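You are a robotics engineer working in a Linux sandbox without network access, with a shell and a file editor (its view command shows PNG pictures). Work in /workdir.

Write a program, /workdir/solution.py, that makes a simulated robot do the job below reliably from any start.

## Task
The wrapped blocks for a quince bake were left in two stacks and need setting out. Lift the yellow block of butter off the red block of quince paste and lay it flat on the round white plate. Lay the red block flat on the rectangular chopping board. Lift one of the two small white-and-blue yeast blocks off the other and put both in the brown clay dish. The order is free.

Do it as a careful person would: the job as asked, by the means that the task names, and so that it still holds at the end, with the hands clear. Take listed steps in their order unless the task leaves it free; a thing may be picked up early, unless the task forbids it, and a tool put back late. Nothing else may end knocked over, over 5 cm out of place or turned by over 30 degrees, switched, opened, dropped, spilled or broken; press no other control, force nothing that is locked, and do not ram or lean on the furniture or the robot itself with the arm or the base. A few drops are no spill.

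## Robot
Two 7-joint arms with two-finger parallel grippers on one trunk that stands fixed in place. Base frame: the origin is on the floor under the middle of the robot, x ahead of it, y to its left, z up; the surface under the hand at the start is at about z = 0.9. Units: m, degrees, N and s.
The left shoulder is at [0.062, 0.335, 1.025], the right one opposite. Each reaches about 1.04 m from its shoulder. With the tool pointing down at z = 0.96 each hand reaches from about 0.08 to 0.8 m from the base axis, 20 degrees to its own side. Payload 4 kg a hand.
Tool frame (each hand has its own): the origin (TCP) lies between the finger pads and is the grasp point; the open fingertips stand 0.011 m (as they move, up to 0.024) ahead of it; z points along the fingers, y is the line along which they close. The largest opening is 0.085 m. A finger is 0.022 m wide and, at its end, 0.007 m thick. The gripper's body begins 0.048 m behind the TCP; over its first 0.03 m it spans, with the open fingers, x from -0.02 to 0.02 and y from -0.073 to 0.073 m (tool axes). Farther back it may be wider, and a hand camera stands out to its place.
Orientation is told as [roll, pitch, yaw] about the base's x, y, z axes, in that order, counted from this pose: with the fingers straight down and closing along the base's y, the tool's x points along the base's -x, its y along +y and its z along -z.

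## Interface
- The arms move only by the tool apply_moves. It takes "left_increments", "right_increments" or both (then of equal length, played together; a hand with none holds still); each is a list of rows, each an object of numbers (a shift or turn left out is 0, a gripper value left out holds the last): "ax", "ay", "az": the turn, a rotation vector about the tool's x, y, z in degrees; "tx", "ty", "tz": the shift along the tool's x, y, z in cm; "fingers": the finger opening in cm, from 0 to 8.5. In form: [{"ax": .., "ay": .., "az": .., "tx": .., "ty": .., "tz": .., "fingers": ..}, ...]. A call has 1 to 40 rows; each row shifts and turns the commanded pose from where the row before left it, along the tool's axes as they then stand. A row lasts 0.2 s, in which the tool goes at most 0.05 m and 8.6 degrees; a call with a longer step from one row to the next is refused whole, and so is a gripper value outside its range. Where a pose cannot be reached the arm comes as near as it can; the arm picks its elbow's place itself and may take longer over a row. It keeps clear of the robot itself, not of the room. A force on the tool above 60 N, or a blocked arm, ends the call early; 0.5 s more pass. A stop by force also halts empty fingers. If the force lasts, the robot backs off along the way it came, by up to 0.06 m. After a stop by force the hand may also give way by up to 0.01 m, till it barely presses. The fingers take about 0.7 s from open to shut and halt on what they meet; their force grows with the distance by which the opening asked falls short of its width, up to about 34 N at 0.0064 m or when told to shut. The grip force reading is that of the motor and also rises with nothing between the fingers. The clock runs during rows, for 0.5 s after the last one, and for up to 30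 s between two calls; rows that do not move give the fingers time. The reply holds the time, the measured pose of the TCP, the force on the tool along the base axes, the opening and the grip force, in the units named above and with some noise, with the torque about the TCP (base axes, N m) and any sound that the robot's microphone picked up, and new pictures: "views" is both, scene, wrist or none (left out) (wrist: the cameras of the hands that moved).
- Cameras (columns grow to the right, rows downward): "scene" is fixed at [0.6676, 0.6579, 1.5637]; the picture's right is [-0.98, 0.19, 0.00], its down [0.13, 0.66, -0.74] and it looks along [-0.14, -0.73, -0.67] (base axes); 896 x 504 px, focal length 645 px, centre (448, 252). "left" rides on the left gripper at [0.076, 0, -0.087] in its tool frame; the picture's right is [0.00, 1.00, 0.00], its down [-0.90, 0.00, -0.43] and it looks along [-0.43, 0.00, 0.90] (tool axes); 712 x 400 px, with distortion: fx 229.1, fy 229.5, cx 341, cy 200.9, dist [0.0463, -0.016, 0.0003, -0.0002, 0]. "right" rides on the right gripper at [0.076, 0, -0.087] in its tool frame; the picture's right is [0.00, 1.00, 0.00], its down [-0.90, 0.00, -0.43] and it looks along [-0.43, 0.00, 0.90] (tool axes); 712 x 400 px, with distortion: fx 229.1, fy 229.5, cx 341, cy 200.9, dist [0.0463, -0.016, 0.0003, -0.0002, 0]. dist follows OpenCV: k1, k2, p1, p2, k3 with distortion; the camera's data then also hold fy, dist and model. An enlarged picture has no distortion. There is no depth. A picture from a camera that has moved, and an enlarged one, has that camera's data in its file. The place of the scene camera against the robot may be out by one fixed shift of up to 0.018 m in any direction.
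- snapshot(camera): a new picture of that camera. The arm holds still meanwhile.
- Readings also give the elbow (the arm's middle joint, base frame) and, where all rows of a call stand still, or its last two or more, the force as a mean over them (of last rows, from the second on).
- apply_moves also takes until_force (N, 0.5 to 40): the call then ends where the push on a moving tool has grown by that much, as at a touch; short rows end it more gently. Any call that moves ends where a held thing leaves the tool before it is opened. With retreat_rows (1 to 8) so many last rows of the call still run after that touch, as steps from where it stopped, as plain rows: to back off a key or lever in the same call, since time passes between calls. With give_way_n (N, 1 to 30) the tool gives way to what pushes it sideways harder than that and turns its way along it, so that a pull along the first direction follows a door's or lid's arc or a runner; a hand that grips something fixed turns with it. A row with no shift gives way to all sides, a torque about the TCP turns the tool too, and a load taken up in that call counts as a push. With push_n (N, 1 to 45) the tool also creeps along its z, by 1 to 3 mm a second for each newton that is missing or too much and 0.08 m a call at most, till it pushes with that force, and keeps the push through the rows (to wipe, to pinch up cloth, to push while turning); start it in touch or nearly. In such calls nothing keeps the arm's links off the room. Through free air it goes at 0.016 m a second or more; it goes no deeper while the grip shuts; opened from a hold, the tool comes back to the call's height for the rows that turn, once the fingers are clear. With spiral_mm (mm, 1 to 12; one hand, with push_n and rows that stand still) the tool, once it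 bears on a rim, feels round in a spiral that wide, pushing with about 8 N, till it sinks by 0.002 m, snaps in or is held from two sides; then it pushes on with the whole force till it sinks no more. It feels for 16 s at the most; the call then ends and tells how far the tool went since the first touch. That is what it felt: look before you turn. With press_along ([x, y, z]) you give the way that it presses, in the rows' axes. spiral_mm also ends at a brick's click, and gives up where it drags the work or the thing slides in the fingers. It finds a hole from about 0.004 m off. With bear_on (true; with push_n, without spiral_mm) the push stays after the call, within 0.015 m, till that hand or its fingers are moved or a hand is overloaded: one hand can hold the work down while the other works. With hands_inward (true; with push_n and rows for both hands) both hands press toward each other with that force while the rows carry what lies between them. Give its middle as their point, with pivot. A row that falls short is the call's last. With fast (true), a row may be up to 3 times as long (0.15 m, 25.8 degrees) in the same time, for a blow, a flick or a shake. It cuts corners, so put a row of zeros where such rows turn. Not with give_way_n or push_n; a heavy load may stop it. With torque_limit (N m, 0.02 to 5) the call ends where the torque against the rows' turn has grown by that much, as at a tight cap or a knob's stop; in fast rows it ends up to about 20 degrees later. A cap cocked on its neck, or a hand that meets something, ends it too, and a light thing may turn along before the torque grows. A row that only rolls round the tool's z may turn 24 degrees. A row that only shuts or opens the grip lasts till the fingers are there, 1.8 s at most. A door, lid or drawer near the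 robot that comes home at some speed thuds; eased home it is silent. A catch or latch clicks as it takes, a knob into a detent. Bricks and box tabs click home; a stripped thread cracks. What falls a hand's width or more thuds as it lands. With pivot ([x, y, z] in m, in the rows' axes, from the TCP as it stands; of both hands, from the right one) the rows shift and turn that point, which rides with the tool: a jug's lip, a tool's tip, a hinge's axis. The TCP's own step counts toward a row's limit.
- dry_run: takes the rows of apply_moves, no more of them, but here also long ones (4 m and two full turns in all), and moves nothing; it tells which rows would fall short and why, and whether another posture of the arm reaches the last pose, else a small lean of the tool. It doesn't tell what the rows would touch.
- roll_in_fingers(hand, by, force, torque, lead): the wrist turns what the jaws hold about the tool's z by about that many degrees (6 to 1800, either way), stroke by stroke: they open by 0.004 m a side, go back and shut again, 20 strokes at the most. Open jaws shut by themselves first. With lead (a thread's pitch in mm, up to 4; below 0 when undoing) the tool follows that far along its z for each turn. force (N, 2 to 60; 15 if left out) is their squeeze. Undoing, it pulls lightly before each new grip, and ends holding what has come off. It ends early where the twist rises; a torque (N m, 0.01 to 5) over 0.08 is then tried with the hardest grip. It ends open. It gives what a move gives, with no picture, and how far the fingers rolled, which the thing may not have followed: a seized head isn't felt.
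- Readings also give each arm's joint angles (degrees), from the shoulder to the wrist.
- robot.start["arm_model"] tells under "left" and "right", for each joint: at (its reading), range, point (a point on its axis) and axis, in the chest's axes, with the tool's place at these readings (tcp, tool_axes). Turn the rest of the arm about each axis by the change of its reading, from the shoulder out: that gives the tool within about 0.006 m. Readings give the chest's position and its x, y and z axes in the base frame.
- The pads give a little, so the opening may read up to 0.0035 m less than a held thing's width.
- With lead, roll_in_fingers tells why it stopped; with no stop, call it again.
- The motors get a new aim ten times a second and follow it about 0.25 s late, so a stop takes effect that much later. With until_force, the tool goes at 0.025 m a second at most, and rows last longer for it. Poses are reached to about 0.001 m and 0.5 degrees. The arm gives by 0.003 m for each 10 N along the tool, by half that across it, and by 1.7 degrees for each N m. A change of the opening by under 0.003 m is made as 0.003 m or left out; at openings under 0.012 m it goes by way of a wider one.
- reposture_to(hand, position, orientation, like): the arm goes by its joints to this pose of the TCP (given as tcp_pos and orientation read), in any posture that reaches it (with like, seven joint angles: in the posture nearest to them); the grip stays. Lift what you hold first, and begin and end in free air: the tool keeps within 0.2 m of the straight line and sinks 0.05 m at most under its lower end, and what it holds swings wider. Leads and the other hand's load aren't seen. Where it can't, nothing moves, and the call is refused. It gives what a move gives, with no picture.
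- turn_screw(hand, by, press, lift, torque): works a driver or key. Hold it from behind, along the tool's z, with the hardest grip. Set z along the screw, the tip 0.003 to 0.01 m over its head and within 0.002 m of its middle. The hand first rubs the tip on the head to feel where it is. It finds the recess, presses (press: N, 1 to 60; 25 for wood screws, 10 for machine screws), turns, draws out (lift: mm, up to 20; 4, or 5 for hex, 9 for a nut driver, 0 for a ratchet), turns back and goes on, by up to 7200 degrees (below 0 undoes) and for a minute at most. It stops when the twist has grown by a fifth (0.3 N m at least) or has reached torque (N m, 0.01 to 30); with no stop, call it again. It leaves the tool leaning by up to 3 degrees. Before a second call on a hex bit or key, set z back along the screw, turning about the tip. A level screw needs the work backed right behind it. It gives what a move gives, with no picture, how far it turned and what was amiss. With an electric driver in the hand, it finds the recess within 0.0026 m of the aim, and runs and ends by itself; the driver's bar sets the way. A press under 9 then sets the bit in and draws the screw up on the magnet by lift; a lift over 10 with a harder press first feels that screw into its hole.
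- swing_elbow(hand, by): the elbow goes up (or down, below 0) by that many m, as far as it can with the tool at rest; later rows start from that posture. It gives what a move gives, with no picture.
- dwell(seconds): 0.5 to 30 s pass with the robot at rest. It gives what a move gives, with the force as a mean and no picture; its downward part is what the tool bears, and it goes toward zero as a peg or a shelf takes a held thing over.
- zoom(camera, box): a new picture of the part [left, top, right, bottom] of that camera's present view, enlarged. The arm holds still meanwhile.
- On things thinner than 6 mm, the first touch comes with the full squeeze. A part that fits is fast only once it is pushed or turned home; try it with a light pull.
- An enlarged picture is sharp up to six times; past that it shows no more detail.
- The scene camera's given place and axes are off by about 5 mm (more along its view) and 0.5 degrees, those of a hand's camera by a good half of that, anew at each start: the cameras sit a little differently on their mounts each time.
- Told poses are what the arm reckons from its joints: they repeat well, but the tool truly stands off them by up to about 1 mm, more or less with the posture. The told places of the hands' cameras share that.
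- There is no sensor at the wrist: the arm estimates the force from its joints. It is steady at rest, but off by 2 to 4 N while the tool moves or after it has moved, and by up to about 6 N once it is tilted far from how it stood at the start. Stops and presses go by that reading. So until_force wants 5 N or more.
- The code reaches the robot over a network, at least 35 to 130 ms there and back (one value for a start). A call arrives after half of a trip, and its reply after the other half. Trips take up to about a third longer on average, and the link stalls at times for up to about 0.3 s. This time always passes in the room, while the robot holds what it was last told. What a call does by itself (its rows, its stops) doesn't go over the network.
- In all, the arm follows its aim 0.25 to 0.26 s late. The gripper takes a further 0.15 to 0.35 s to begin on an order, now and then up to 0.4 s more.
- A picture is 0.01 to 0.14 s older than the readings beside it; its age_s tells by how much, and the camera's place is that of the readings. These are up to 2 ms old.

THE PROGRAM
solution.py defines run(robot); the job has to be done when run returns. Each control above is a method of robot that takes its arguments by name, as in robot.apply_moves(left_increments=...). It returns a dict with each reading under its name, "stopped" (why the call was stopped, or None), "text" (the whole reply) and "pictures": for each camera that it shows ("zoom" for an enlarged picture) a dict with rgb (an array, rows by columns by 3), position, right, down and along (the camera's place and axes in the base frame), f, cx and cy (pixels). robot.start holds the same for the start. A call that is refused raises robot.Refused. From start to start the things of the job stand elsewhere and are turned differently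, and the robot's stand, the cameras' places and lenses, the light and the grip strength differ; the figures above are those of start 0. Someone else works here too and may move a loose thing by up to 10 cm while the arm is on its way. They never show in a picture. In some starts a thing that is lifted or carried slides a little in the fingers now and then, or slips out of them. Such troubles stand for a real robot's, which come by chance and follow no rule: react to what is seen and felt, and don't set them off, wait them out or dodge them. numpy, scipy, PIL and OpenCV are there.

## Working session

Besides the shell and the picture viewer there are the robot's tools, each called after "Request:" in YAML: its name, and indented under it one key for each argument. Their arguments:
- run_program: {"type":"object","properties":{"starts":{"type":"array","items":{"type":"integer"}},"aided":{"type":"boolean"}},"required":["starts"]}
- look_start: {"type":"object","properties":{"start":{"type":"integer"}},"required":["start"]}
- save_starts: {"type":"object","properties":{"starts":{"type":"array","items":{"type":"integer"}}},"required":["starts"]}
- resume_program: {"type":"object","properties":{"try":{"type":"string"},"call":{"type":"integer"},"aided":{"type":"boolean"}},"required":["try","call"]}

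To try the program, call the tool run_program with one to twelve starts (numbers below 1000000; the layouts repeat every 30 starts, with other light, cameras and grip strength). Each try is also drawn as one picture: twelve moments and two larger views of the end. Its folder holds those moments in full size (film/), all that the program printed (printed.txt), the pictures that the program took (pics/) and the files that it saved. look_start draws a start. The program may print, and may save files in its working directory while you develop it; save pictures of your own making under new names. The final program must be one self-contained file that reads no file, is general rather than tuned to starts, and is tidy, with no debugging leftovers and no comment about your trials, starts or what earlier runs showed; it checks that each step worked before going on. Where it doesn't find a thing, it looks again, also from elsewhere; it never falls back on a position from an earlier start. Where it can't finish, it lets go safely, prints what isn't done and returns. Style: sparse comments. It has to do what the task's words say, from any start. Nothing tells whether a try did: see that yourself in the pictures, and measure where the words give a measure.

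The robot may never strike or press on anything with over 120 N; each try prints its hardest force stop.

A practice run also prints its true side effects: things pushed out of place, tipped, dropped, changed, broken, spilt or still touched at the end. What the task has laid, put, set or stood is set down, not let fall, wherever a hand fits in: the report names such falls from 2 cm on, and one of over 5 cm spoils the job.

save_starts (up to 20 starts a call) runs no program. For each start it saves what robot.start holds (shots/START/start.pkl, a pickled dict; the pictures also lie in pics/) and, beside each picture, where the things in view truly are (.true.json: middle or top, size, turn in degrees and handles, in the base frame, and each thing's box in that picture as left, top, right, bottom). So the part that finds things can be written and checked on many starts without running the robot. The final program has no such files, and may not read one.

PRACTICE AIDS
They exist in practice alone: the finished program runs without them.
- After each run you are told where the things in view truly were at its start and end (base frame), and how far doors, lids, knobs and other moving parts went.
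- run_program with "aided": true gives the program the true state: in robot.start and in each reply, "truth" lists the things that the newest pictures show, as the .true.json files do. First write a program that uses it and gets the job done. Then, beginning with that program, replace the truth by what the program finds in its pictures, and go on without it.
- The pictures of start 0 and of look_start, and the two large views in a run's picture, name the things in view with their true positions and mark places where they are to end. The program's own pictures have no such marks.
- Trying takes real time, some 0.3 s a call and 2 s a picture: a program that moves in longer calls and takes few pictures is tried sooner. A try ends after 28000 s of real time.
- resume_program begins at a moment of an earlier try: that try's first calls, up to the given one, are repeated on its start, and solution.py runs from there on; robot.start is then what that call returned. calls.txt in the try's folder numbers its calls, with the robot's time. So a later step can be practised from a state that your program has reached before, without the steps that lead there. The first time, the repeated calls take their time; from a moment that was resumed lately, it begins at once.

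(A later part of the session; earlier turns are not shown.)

View /workdir/pics/m6.png

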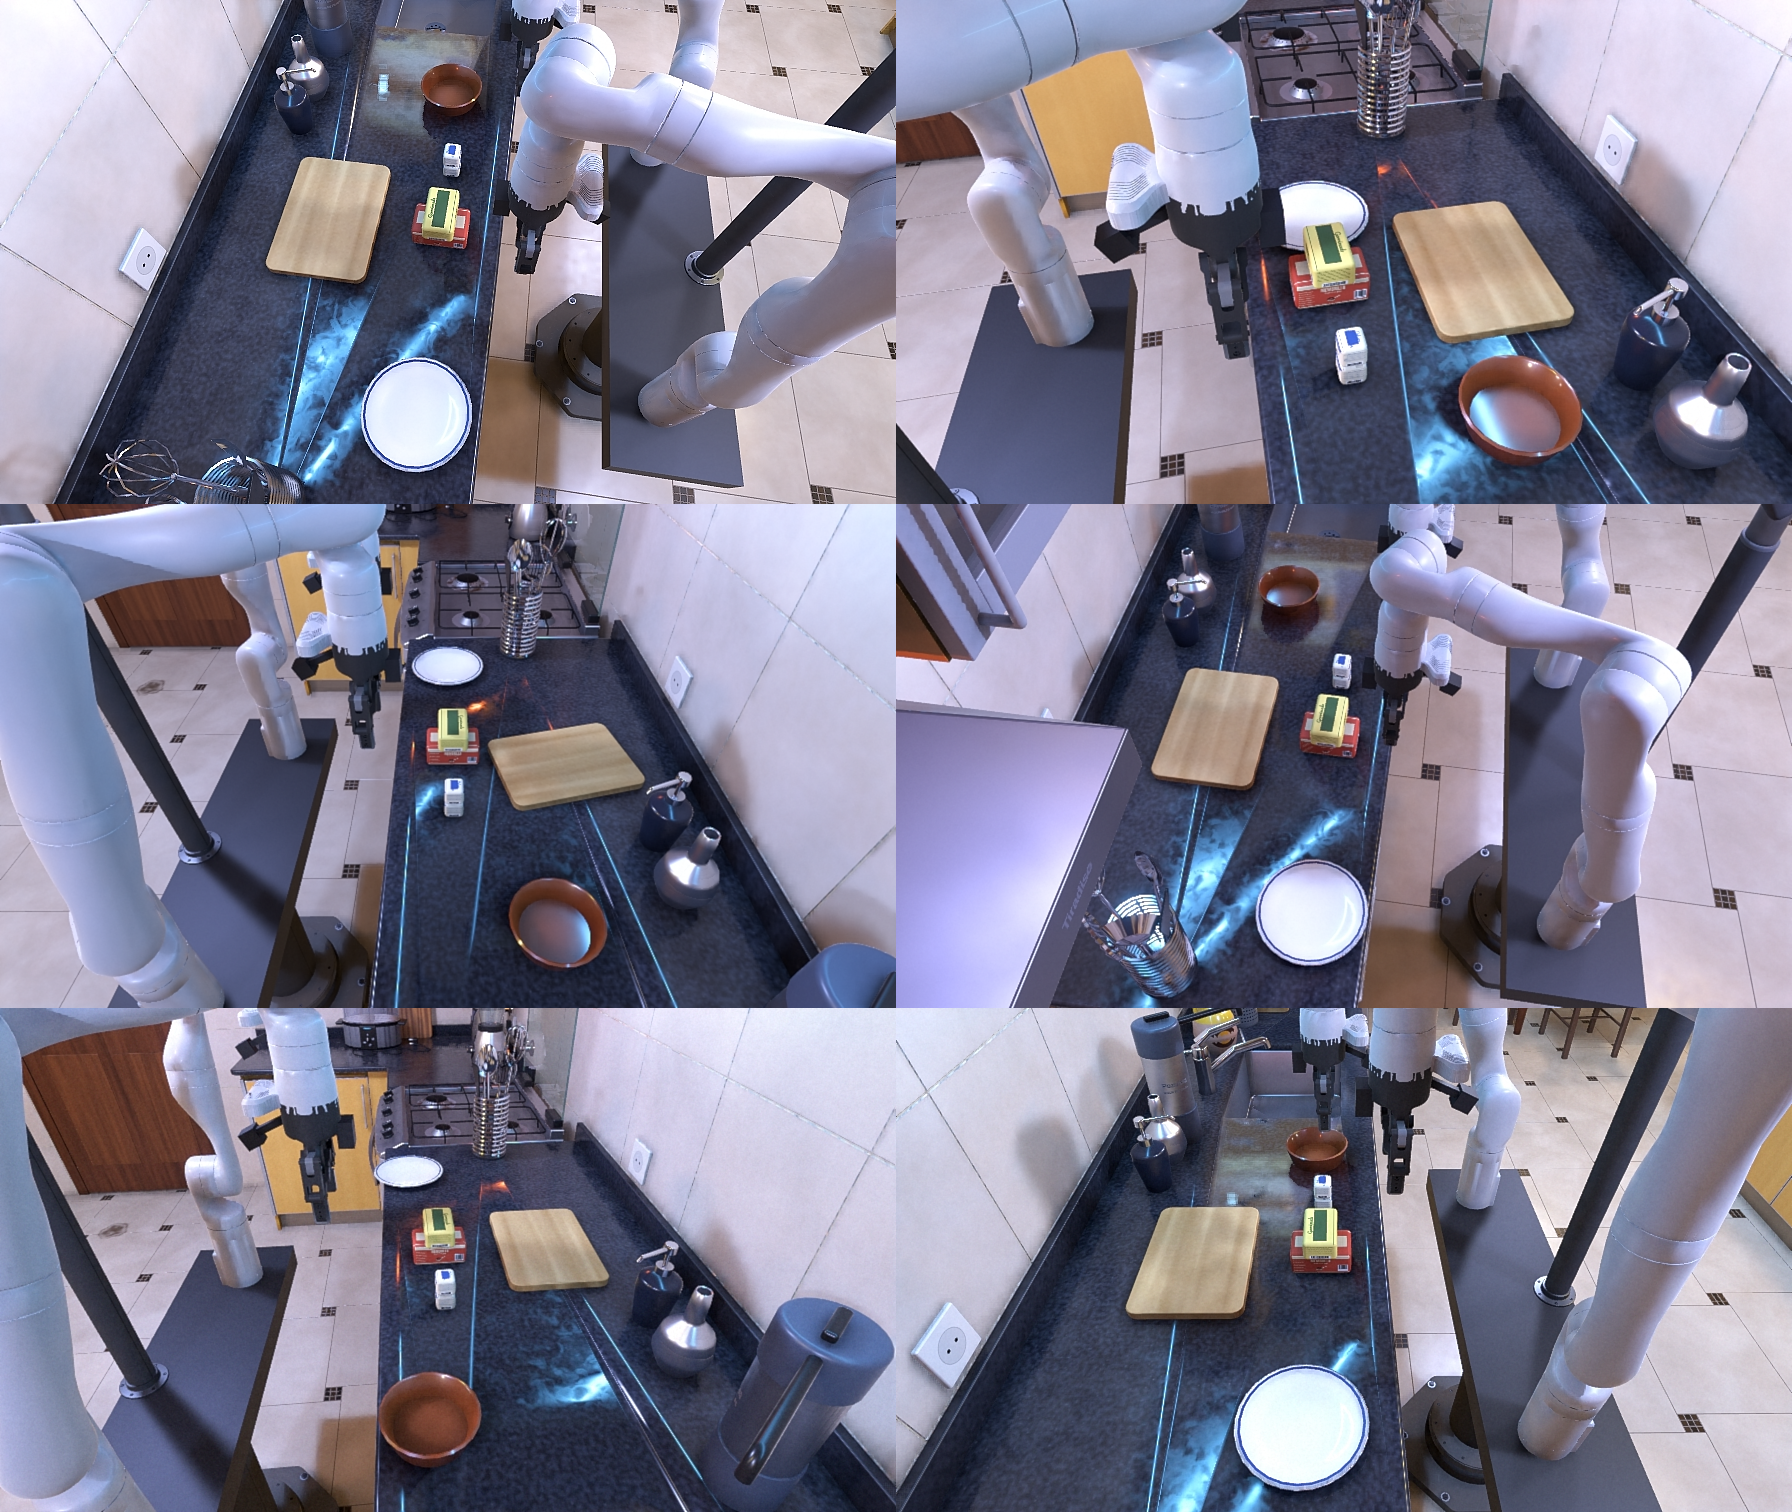

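View /workdir/pics/m12.png

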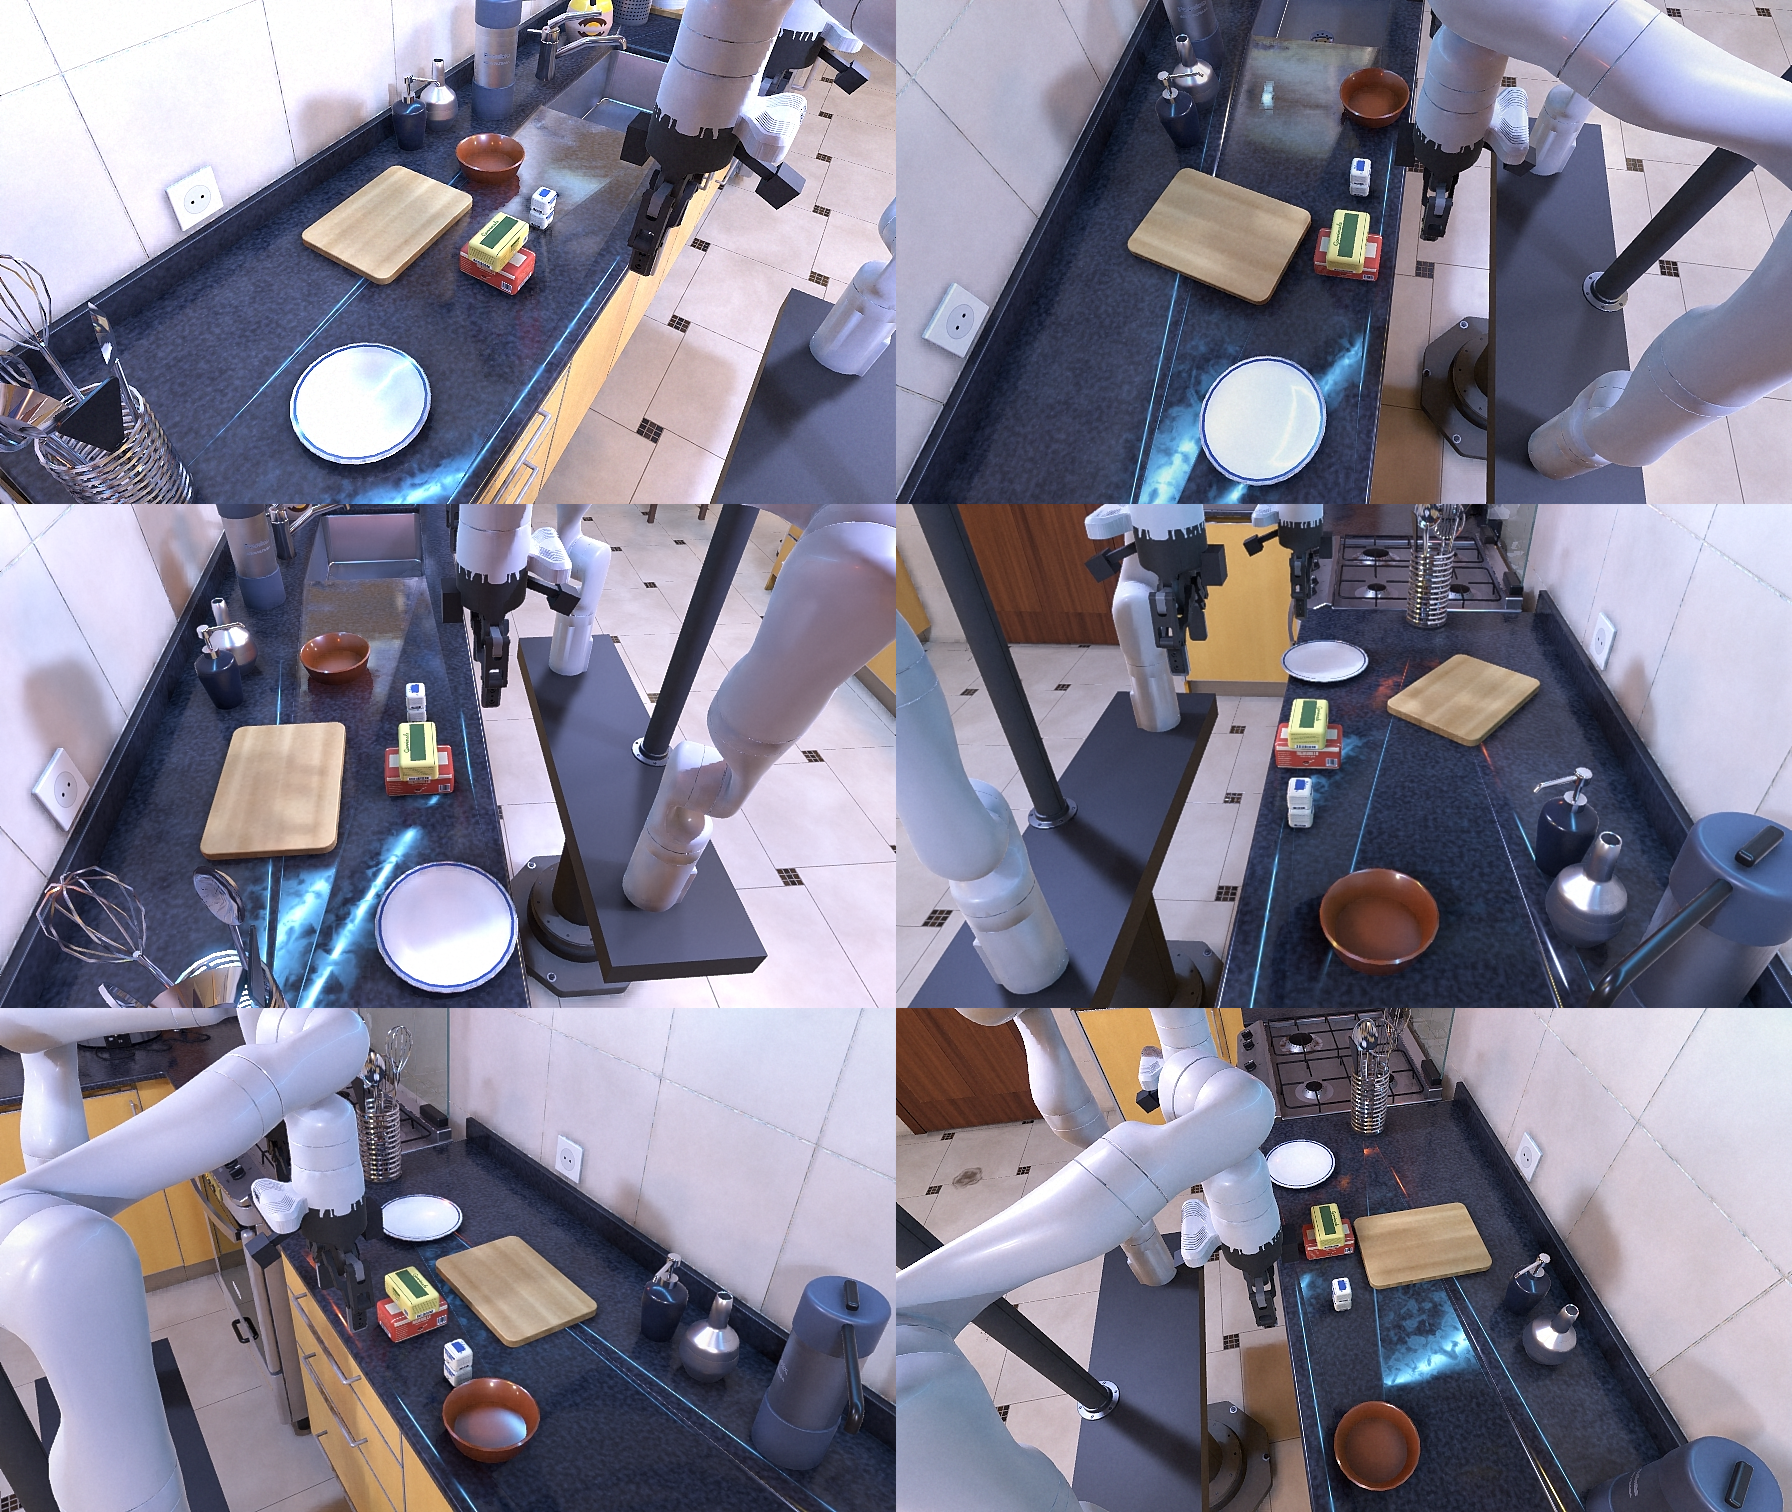

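```bash
cd /workdir; cat > solution.py <<'E'
import numpy as np, pickle
from scipy.spatial.transform import Rotation as Rot, Slerp
R0=np.diag([-1.,1,-1])
def pose(r,h): return np.array(r[h+'_tcp_pos']), Rot.from_euler('xyz',r[h+'_orientation'],degrees=True).as_matrix()@R0
def rows(p,R,q,S,step=.04,turn=8):
    rv=Rot.from_matrix(R.T@S).as_rotvec(degrees=True)
    n=int(max(1,np.ceil(np.linalg.norm(q-p)/step),np.ceil(np.linalg.norm(rv)/turn)))
    out=[]
    for i in range(n):
        Ri=R@Rot.from_rotvec(rv*i/n,degrees=True).as_matrix()
        t=Ri.T@(q-p)/n*100
        out.append(dict(zip(['tx','ty','tz','ax','ay','az'],map(float,[*t,*(rv/n)]))))
    return out
def ori(yaw,pitch): return Rot.from_euler('xyz',[0,pitch,yaw],degrees=True).as_matrix()@R0
def run(robot):
    st={'r':robot.start}
    pics=[]
    def go(h,q,S,**k):
        rr=rows(*pose(st['r'],h),np.array(q),S)
        print('DRY',robot.dry_run(**{h+'_increments':rr}))
        st['r']=r=robot.apply_moves(**{h+'_increments':rr},**k)
        print(h,q,'->',r['clock'],r[h+'_tcp_pos'],r[h+'_orientation'],r[h+'_joint angles'],r[h+'_elbow'],r['stopped'])
        pics.append(r)
        return r
    print(robot.start['truth'])
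    z=robot.zoom(camera='scene',box=[580,0,880,220]); print(z['text'], {k:(v if k!='rgb' else v.shape) for k,v in z['pictures']['zoom'].items()}); pics.append(z)
    r=go('left',[.45,.2,1.15],ori(-90,0),views='wrist'); print(r['text'])
    go('left',[.58,.09,1.08],ori(-90,0),views='both')
    z=robot.zoom(camera='left',box=[220,80,480,340]); print({k:(v if k!='rgb' else v.shape) for k,v in z['pictures']['zoom'].items()}); pics.append(z)
    go('left',[.58,.15,1.10],ori(-180,0),views='wrist')
    go('left',[.6,.15,1.10],ori(-180,30),views='both')
    z=robot.zoom(camera='scene',box=[300,0,700,300]); pics.append(z)
    go('left',[.6,.25,1.25],ori(-180,80),views='wrist')
    go('left',[.6,.25,1.35],ori(-180,110),views='wrist')
    pickle.dump(pics,open('expl.pkl','wb'))
E
```

```text
(no output)
```

Request:
run_program:
  starts: [0]
  aided: true

```text
start 0: the program ran to its end; ended at 10 s after 15 calls; force stops 0; side effects: none; picture: runs/002_start0/film.png
truly, at the start (base frame, m): butter pack middle [0.58, 0.09, 0.97], turned -90.0 degrees; dessert plate top [0.574, 0.252, 0.904], turned 0.0 degrees; quince paste pack middle [0.58, 0.09, 0.925], turned 0.0 degrees; wooden board middle [0.81, 0.09, 0.909], turned -90.0 degrees; yeast pack middle [0.58, -0.07, 0.952], turned -90.0 degrees; clay dish top [0.751, -0.191, 0.906], turned 156.0 degrees; yeast pack middle [0.58, -0.07, 0.917], turned -90.0 degrees; dessert plate middle [0.574, 0.252, 0.91], turned 0.0 degrees; clay dish middle [0.751, -0.191, 0.921], turned 156.0 degrees
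truly, at the end (base frame, m): butter pack middle [0.58, 0.09, 0.97], turned -90.0 degrees; dessert plate top [0.574, 0.252, 0.904], turned 0.0 degrees; quince paste pack middle [0.58, 0.09, 0.925], turned 0.0 degrees; wooden board middle [0.81, 0.09, 0.909], turned -90.0 degrees; yeast pack middle [0.58, -0.07, 0.952], turned -90.0 degrees; clay dish top [0.751, -0.191, 0.906], turned 156.0 degrees; yeast pack middle [0.58, -0.07, 0.917], turned -90.0 degrees; dessert plate middle [0.574, 0.252, 0.91], turned 0.0 degrees; clay dish middle [0.751, -0.191, 0.921], turned 156.0 degrees
ame': 'clay dish', 'top': [0.751, -0.191, 0.906], 'size': [0.085, 0.085], 'yaw': 156.0}, {'name': 'yeast pack', 'centre': [0.58, -0.07, 0.917], 'size': [0.04, 0.035, 0.035], 'yaw': -90.0, 'tilt': 0, 'foot_top_z': [0.9, 0.935]}, {'name': 'dessert plate', 'centre': [0.574, 0.252, 0.91], 'size': [0.19, 0.19, 0.02], 'yaw': 0.0, 'tilt': 0, 'foot_top_z': [0.9, 0.92]}, {'name': 'clay dish', 'centre': [0.751, -0.191, 0.921], 'size': [0.144, 0.144, 0.042], 'yaw': 156.0, 'tilt': 0, 'foot_top_z': [0.9, 0.942]}], 'pictures': {}}
left [0.6, 0.25, 1.25] -> 9.0 [0.4229, 0.1881, 1.1528] [0.7, -0.7, -67.9] [-21.4, 47.7, -113.6, 74.8, 50.7, 117.0, 175.4] [0.341, 0.4561, 1.3118] None
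DRY {'stopped': None, 'text': 'left hand would fall short: row 1, 2, 3, 4, 5, 6, 7, 8, 9, 10, 11, 12, 13, 14, 15, 16, 17 (row 1: joint 6, 7 at its end (1 is at the shoulder); short by 0.015 m and 8.0 degrees; another posture of the arm reaches the last pose)', 'left hand would fall short': 'row 1, 2, 3, 4, 5, 6, 7, 8, 9, 10, 11, 12, 13, 14, 15, 16, 17 (row 1: joint 6, 7 at its end (1 is at the shoulder); short by 0.015 m and 8.0 degrees; another posture of the arm reaches the last pose)', 'truth': [{'name': 'butter pack', 'centre': [0.58, 0.09, 0.97], 'size': [0.1, 0.06, 0.04], 'yaw': -90.0, 'tilt': 0, 'foot_top_z': [0.95, 0.99]}, {'name': 'dessert plate', 'top': [0.574, 0.252, 0.904], 'size': [0.093, 0.093], 'yaw': 0.0}, {'name': 'quince paste pack', 'centre': [0.58, 0.09, 0.925], 'size': [0.11, 0.07, 0.05], 'yaw': 0.0, 'tilt': 0, 'foot_top_z': [0.9, 0.95]}, {'name': 'wooden board', 'centre': [0.81, 0.09, 0.909], 'size': [0.28, 0.2, 0.018], 'yaw': -90.0, 'tilt': 0, 'foot_top_z': [0.9, 0.918]}, {'name': 'yeast pack', 'centre': [0.58, -0.07, 0.952], 'size': [0.04, 0.035, 0.035], 'yaw': -90.0, 'tilt': 0, 'foot_top_z': [0.935, 0.97]}, {'name': 'clay dish', 'top': [0.751, -0.191, 0.906], 'size': [0.085, 0.085], 'yaw': 156.0}, {'name': 'yeast pack', 'centre': [0.58, -0.07, 0.917], 'size': [0.04, 0.035, 0.035], 'yaw': -90.0, 'tilt': 0, 'foot_top_z': [0.9, 0.935]}, {'name': 'dessert plate', 'centre': [0.574, 0.252, 0.91], 'size': [0.19, 0.19, 0.02], 'yaw': 0.0, 'tilt': 0, 'foot_top_z': [0.9, 0.92]}, {'name': 'clay dish', 'centre': [0.751, -0.191, 0.921], 'size': [0.144, 0.144, 0.042], 'yaw': 156.0, 'tilt': 0, 'foot_top_z': [0.9, 0.942]}], 'pictures': {}}
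left [0.6, 0.25, 1.35] -> 9.8 [0.4229, 0.188, 1.1527] [1.0, -0.2, -68.3] [-21.0, 47.6, -113.4, 74.7, 50.9, 117.3, 175.8] [0.3412, 0.4528, 1.313] None
```

```bash
cd /workdir; ls -R runs/002_start0 | head -60; sed -e "s/'truth': \[.*\], 'pictures'/.../" runs/002_start0/printed.txt | tail -n +2 | cut -c1-700; cat runs/002_start0/calls.txt | cut -c1-200
```

```text
runs/002_start0:
calls.txt
expl.pkl
film
film.png
pics
printed.txt
solution.py

runs/002_start0/film:
00_0s.png
01_0s.png
02_5s.png
03_5s.png
04_5s.png
05_6s.png
06_6s.png
07_8s.png
08_8s.png
09_8s.png
10_10s.png
11_10s.png

runs/002_start0/pics:
000_left.json
000_left.png
000_right.json
000_right.png
000_scene.json
000_scene.png
001_zoom.json
001_zoom.png
003_left.json
003_left.png
006_left.json
006_left.png
006_scene.json
006_scene.png
007_zoom.json
007_zoom.png
009_left.json
009_left.png
011_left.json
011_left.png
011_scene.json
011_scene.png
012_zoom.json
012_zoom.png
014_left.json
014_left.png
016_left.json
016_left.png
2.29 times; it has an f, cx and cy of its own {'position': array([0.6676, 0.6579, 1.5637]), 'right': array([-0.9811,  0.1933,  0.    ]), 'down': array([ 0.13  ,  0.66  , -0.7399]), 'along': array([-0.143 , -0.726 , -0.6727]), 'f': 1478.3, 'cx': -130.3, 'cy': 577.3, 'age_s': 0.076, 'rgb': (504, 896, 3)}
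DRY {'stopped': None, 'text': 'left hand would fall short: row 10, 11, 12 (row 10: joint 6, 7 at its end (1 is at the shoulder); short by 0.01 m and 7.0 degrees; another posture of the arm reaches the last pose)', 'left hand would fall short': 'row 10, 11, 12 (row 10: joint 6, 7 at its end (1 is at the shoulder); short by 0.01 m and 7.0 degrees; another posture of the arm reaches the last pose)', ...: {}}
left [0.45, 0.2, 1.15] -> 5.5 [0.4197, 0.1927, 1.1578] [-0.1, -0.2, -66.6] [-22.0, 46.8, -112.8, 73.7, 49.2, 117.5, 175.3] [0.335, 0.4571, 1.317] None
clock: 5.5
left_tcp_pos: [0.4197, 0.1927, 1.1578]
left_orientation: [-0.1, -0.2, -66.6]
left_ft_force: [0.4, -0.4, 0.3]
left_moment: [0.11, 0.05, -0.02]
left_gripper_width: 0.0851
left_gripper_force: 0.0
left_joint angles: [-22.0, 46.8, -112.8, 73.7, 49.2, 117.5, 175.3]
left_elbow: [0.335, 0.4571, 1.317]
left hand out of reach, approached as far as the arm can: row 10 (row 10: joint 6, 7 at its end (1 is at the shoulder); short by 0.01 m and 7.0 degrees)
right_tcp_pos: [0.4254, -0.1744, 1.1506]
right_orientation: [0.0, 0.0, 0.0]
right_ft_force: [0.3, -0.1, -0.2]
right_moment: [0.0, 0.02, 0.04]
right_gripper_width: 0.0851
right_gripper_force: 0.1
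right_joint angles: [-1.4, 14.0, -33.2, 73.5, 7.6, 94.6, 149.6]
right_elbow: [0.1582, -0.339, 1.434]
left joints allow a turn about the tool's z of: [0.0, -360.0]
chest position: [0.0001, 0.0, 1.0249]
chest axes: [[1.0, 0.0, 0.0], [0.0, 1.0, 0.0], [0.0, 0.0, 1.0]]
DRY {'stopped': None, 'text': 'left hand would fall short: row 1, 2, 3, 4, 5, 6 (row 1: joint 6, 7 at its end (1 is at the shoulder); short by 0.029 m and 3.0 degrees; another posture of the arm reaches the last pose)', 'left hand would fall short': 'row 1, 2, 3, 4, 5, 6 (row 1: joint 6, 7 at its end (1 is at the shoulder); short by 0.029 m and 3.0 degrees; another posture of the arm reaches the last pose)', ...: {}}
left [0.58, 0.09, 1.08] -> 6.3 [0.423, 0.1891, 1.1552] [0.3, -0.4, -67.3] [-21.5, 47.0, -112.6, 73.9, 49.9, 117.0, 175.9] [0.338, 0.455, 1.316] None
{'position': array([0.3927, 0.2607, 1.2407]), 'right': array([0.9231, 0.3845, 0.0041]), 'down': array([ 0.3445, -0.8318,  0.4352]), 'along': array([ 0.1707, -0.4003, -0.9004]), 'f': 355.7, 'cx': 342.4, 'cy': 185.2, 'age_s': 0.032, 'rgb': (398, 712, 3)}
DRY {'stopped': None, 'text': 'left hand would fall short: row 1, 2, 3, 4, 5, 6, 7, 8, 9, 10, 11, 12, 13, 14, 15 (row 1: joint 6, 7 at its end (1 is at the shoulder); short by 0.011 m and 7.0 degrees; another posture of the arm reaches the last pose)', 'left hand would fall short': 'row 1, 2, 3, 4, 5, 6, 7, 8, 9, 10, 11, 12, 13, 14, 15 (row 1: joint 6, 7 at its end (1 is at the shoulder); short by 0.011 m and 7.0 degrees; another posture of the arm reaches the last pose)', ...: {}}
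left [0.58, 0.15, 1.1] -> 7.2 [0.4228, 0.1885, 1.1541] [0.3, -0.4, -67.4] [-21.1, 47.6, -113.3, 74.1, 50.4, 117.4, 175.2] [0.3409, 0.4542, 1.313] None
DRY {'stopped': None, 'text': 'left hand would fall short: row 1, 2, 3, 4, 5, 6, 7, 8, 9, 10, 11, 12, 13, 14, 15 (row 1: joint 6, 7 at its end (1 is at the shoulder); short by 0.012 m and 7.0 degrees; another posture of the arm reaches the last pose)', 'left hand would fall short': 'row 1, 2, 3, 4, 5, 6, 7, 8, 9, 10, 11, 12, 13, 14, 15 (row 1: joint 6, 7 at its end (1 is at the shoulder); short by 0.012 m and 7.0 degrees; another posture of the arm reaches the last pose)', ...: {}}
left [0.6, 0.15, 1.1] -> 8.1 [0.4228, 0.1883, 1.153] [0.3, -0.4, -67.8] [-21.1, 47.8, -113.4, 74.3, 50.5, 117.4, 175.5] [0.3421, 0.4541, 1.3119] None
DRY {'stopped': None, 'text': 'left hand would fall short: row 1, 2, 3, 4, 5, 6, 7, 8, 9, 10, 11, 12, 13, 14, 15, 16, 17 (row 1: joint 6, 7 at its end (1 is at the shoulder); short by 0.013 m and 7.0 degrees; another posture of the arm reaches the last pose)', 'left hand would fall short': 'row 1, 2, 3, 4, 5, 6, 7, 8, 9, 10, 11, 12, 13, 14, 15, 16, 17 (row 1: joint 6, 7 at its end (1 is at the shoulder); short by 0.013 m and 7.0 degrees; another posture of the arm reaches the last pose)', ...: {}}
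left [0.6, 0.25, 1.25] -> 9.0 [0.4229, 0.1881, 1.1528] [0.7, -0.7, -67.9] [-21.4, 47.7, -113.6, 74.8, 50.7, 117.0, 175.4] [0.341, 0.4561, 1.3118] None
DRY {'stopped': None, 'text': 'left hand would fall short: row 1, 2, 3, 4, 5, 6, 7, 8, 9, 10, 11, 12, 13, 14, 15, 16, 17 (row 1: joint 6, 7 at its end (1 is at the shoulder); short by 0.015 m and 8.0 degrees; another posture of the arm reaches the last pose)', 'left hand would fall short': 'row 1, 2, 3, 4, 5, 6, 7, 8, 9, 10, 11, 12, 13, 14, 15, 16, 17 (row 1: joint 6, 7 at its end (1 is at the shoulder); short by 0.015 m and 8.0 degrees; another posture of the arm reaches the last pose)', ...: {}}
left [0.6, 0.25, 1.35] -> 9.8 [0.4229, 0.188, 1.1527] [1.0, -0.2, -68.3] [-21.0, 47.6, -113.4, 74.7, 50.9, 117.3, 175.8] [0.3412, 0.4528, 1.313] None
1 0.1 s zoom
2 0.2 s dry_run
3 5.5 s apply_moves
4 5.5 s dry_run
5 6.3 s apply_moves
6 6.4 s zoom
7 6.5 s dry_run
8 7.2 s apply_moves
9 7.3 s dry_run
10 8.1 s apply_moves
11 8.2 s zoom
12 8.2 s dry_run
13 9.0 s apply_moves
14 9.1 s dry_run
15 9.8 s apply_moves
```

```bash
cd /workdir; python3 - <<'E'
s=open('solution.py').read()
s=s[:s.index("    print(robot.start['truth'])")]
s=s.replace("print('DRY',robot.dry_run(**{h+'_increments':rr}))","pass")
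s+='''
    r=go('left',[.45,.2,1.15],ori(90,0),views='wrist')
    go('left',[.58,.09,1.08],ori(90,0),views='both')
    z=robot.zoom(camera='left',box=[200,140,480,300]); print({k:(v if k!='rgb' else v.shape) for k,v in z['pictures']['zoom'].items()}); pics.append(z)
    go('left',[.58,.15,1.10],ori(179,0),views='wrist')
    go('left',[.6,.15,1.10],ori(180,30),views='both')
    z=robot.zoom(camera='scene',box=[300,0,700,300]); pics.append(z)
    go('left',[.6,.25,1.25],ori(180,80),views='wrist')
    go('left',[.6,.25,1.35],ori(180,110),views='wrist')
    go('right',[.5,-.1,1.1],ori(-90,0),views='wrist')
    go('right',[.58,-.07,1.05],ori(-179,0),views='wrist')
    z=robot.zoom(camera='right',box=[200,140,480,300]); pics.append(z)
    z=robot.zoom(camera='right',box=[0,0,712,400]); pics.append(z); print(z['text'])
    pickle.dump(pics,open('expl.pkl','wb'))
'''
open('solution.py','w').write(s)
E
```

```text
(no output)
```

Request:
run_program:
  starts: [0]
  aided: true

```text
start 0: the program ran to its end; ended at 20 s after 12 calls; force stops 0; side effects: none; picture: runs/003_start0/film.png
truly, at the start (base frame, m): butter pack middle [0.58, 0.09, 0.97], turned -90.0 degrees; dessert plate top [0.574, 0.252, 0.904], turned 0.0 degrees; quince paste pack middle [0.58, 0.09, 0.925], turned 0.0 degrees; wooden board middle [0.81, 0.09, 0.909], turned -90.0 degrees; yeast pack middle [0.58, -0.07, 0.952], turned -90.0 degrees; clay dish top [0.751, -0.191, 0.906], turned 156.0 degrees; yeast pack middle [0.58, -0.07, 0.917], turned -90.0 degrees; dessert plate middle [0.574, 0.252, 0.91], turned 0.0 degrees; clay dish middle [0.751, -0.191, 0.921], turned 156.0 degrees
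truly, at the end (base frame, m): butter pack middle [0.58, 0.09, 0.97], turned -90.0 degrees; dessert plate top [0.574, 0.252, 0.904], turned 0.0 degrees; quince paste pack middle [0.58, 0.09, 0.925], turned 0.0 degrees; wooden board middle [0.81, 0.09, 0.909], turned -90.0 degrees; yeast pack middle [0.58, -0.07, 0.952], turned -90.0 degrees; clay dish top [0.751, -0.191, 0.906], turned 156.0 degrees; yeast pack middle [0.58, -0.07, 0.917], turned -90.0 degrees; clay dish middle [0.751, -0.191, 0.921], turned 156.0 degrees; dessert plate middle [0.574, 0.252, 0.91], turned 0.0 degrees; soap pump middle [0.934, -0.15, 1.054], slid to -0.0 (shut 0.0, open 0.018); soap dispenser middle [0.944, -0.146, 0.961], turned -70.0 degrees; oil cruet middle [0.945, -0.254, 0.977], turned -90.0 degrees
truly, parts that move: soap pump slides from 0 (shut) to 18 (open) mm: -0 at the start, -0 to -0 on the way, -0 at the end; wide top drawer slides from 0 (shut) to 400 (open) mm: 0 at the start, 0 to 0 on the way, 0 at the end
left [0.45, 0.2, 1.15] -> 3.0 [0.45, 0.2001, 1.1505] [0.2, 0.1, 89.9] [18.0, 13.5, -0.3, 71.7, -0.1, 94.9, 71.9] [0.155, 0.3051, 1.434] None
left [0.58, 0.09, 1.08] -> 4.5 [0.5807, 0.0901, 1.08] [0.0, 0.0, 89.9] [24.2, 38.4, -1.2, 45.3, 0.8, 96.4, 65.1] [0.301, 0.228, 1.355] None
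{'position': array([0.5804, 0.0144, 1.1653]), 'right': array([-1.e+00,  2.e-03,  9.e-04]), 'down': array([0.0021, 0.9023, 0.4313]), 'along': array([ 0.    ,  0.4313, -0.9023]), 'f': 574.0, 'cx': 358.2, 'cy': 151.7, 'age_s': 0.023, 'rgb': (398, 712, 3)}
left [0.58, 0.15, 1.1] -> 7.6 [0.5797, 0.1496, 1.1007] [0.1, 0.3, 179.4] [27.0, 34.4, 18.4, 49.5, -10.4, 97.1, -12.3] [0.2761, 0.227, 1.3709] None
left [0.6, 0.15, 1.1] -> 9.0 [0.6001, 0.1506, 1.0991] [-0.3, 29.8, 179.7] [43.4, 16.7, 25.4, 85.6, 4.2, 51.3, -22.3] [0.1541, 0.2491, 1.4269] None
left [0.6, 0.25, 1.25] -> 12.1 [0.5994, 0.2495, 1.2508] [0.4, 80.2, -179.8] [67.4, -8.1, 43.6, 122.3, 124.3, 30.2, -126.7] [0.0461, 0.3832, 1.4424] None
left [0.6, 0.25, 1.35] -> 13.5 [0.6002, 0.25, 1.35] [179.4, 70.1, -0.4] [67.5, 2.2, 52.0, 128.1, 162.2, 60.8, -167.6] [0.0751, 0.313, 1.4451] None
right [0.5, -0.1, 1.1] -> 16.4 [0.5001, -0.0994, 1.1] [-0.1, -0.1, -89.8] [18.7, 26.8, -15.9, 62.7, 7.1, 91.5, 57.4] [0.24, -0.275, 1.4011] None
right [0.58, -0.07, 1.05] -> 19.4 [0.58, -0.0704, 1.0493] [0.0, -0.2, -179.1] [27.7, 39.5, 3.5, 48.7, -2.3, 92.0, -24.2] [0.3001, -0.21, 1.349] None
0.94 times; it has an f, cx and cy of its own
```

```bash
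cd /workdir; ls runs/003_start0/pics/*.png; cat > mont.py <<'E'
import sys
from PIL import Image
out=sys.argv[1]; cols=int(sys.argv[2]); fs=sys.argv[3:]
ims=[Image.open(f).convert('RGB') for f in fs]
w,h=712,400
W=Image.new('RGB',(w*cols,h*((len(ims)+cols-1)//cols)))
for j,im in enumerate(ims):
    im.thumbnail((w,h)); W.paste(im,((j%cols)*w,(j//cols)*h))
W.save(out)
E
python3 mont.py pics/a.png 2 $(ls runs/003_start0/pics/*.png | grep -v 000_)
```

```text
runs/003_start0/pics/000_left.png
runs/003_start0/pics/000_right.png
runs/003_start0/pics/000_scene.png
runs/003_start0/pics/001_left.png
runs/003_start0/pics/002_left.png
runs/003_start0/pics/002_scene.png
runs/003_start0/pics/003_zoom.png
runs/003_start0/pics/004_left.png
runs/003_start0/pics/005_left.png
runs/003_start0/pics/005_scene.png
runs/003_start0/pics/006_zoom.png
runs/003_start0/pics/007_left.png
runs/003_start0/pics/008_left.png
runs/003_start0/pics/009_right.png
runs/003_start0/pics/011_right.png
runs/003_start0/pics/012_zoom.png
runs/003_start0/pics/013_zoom.png
```

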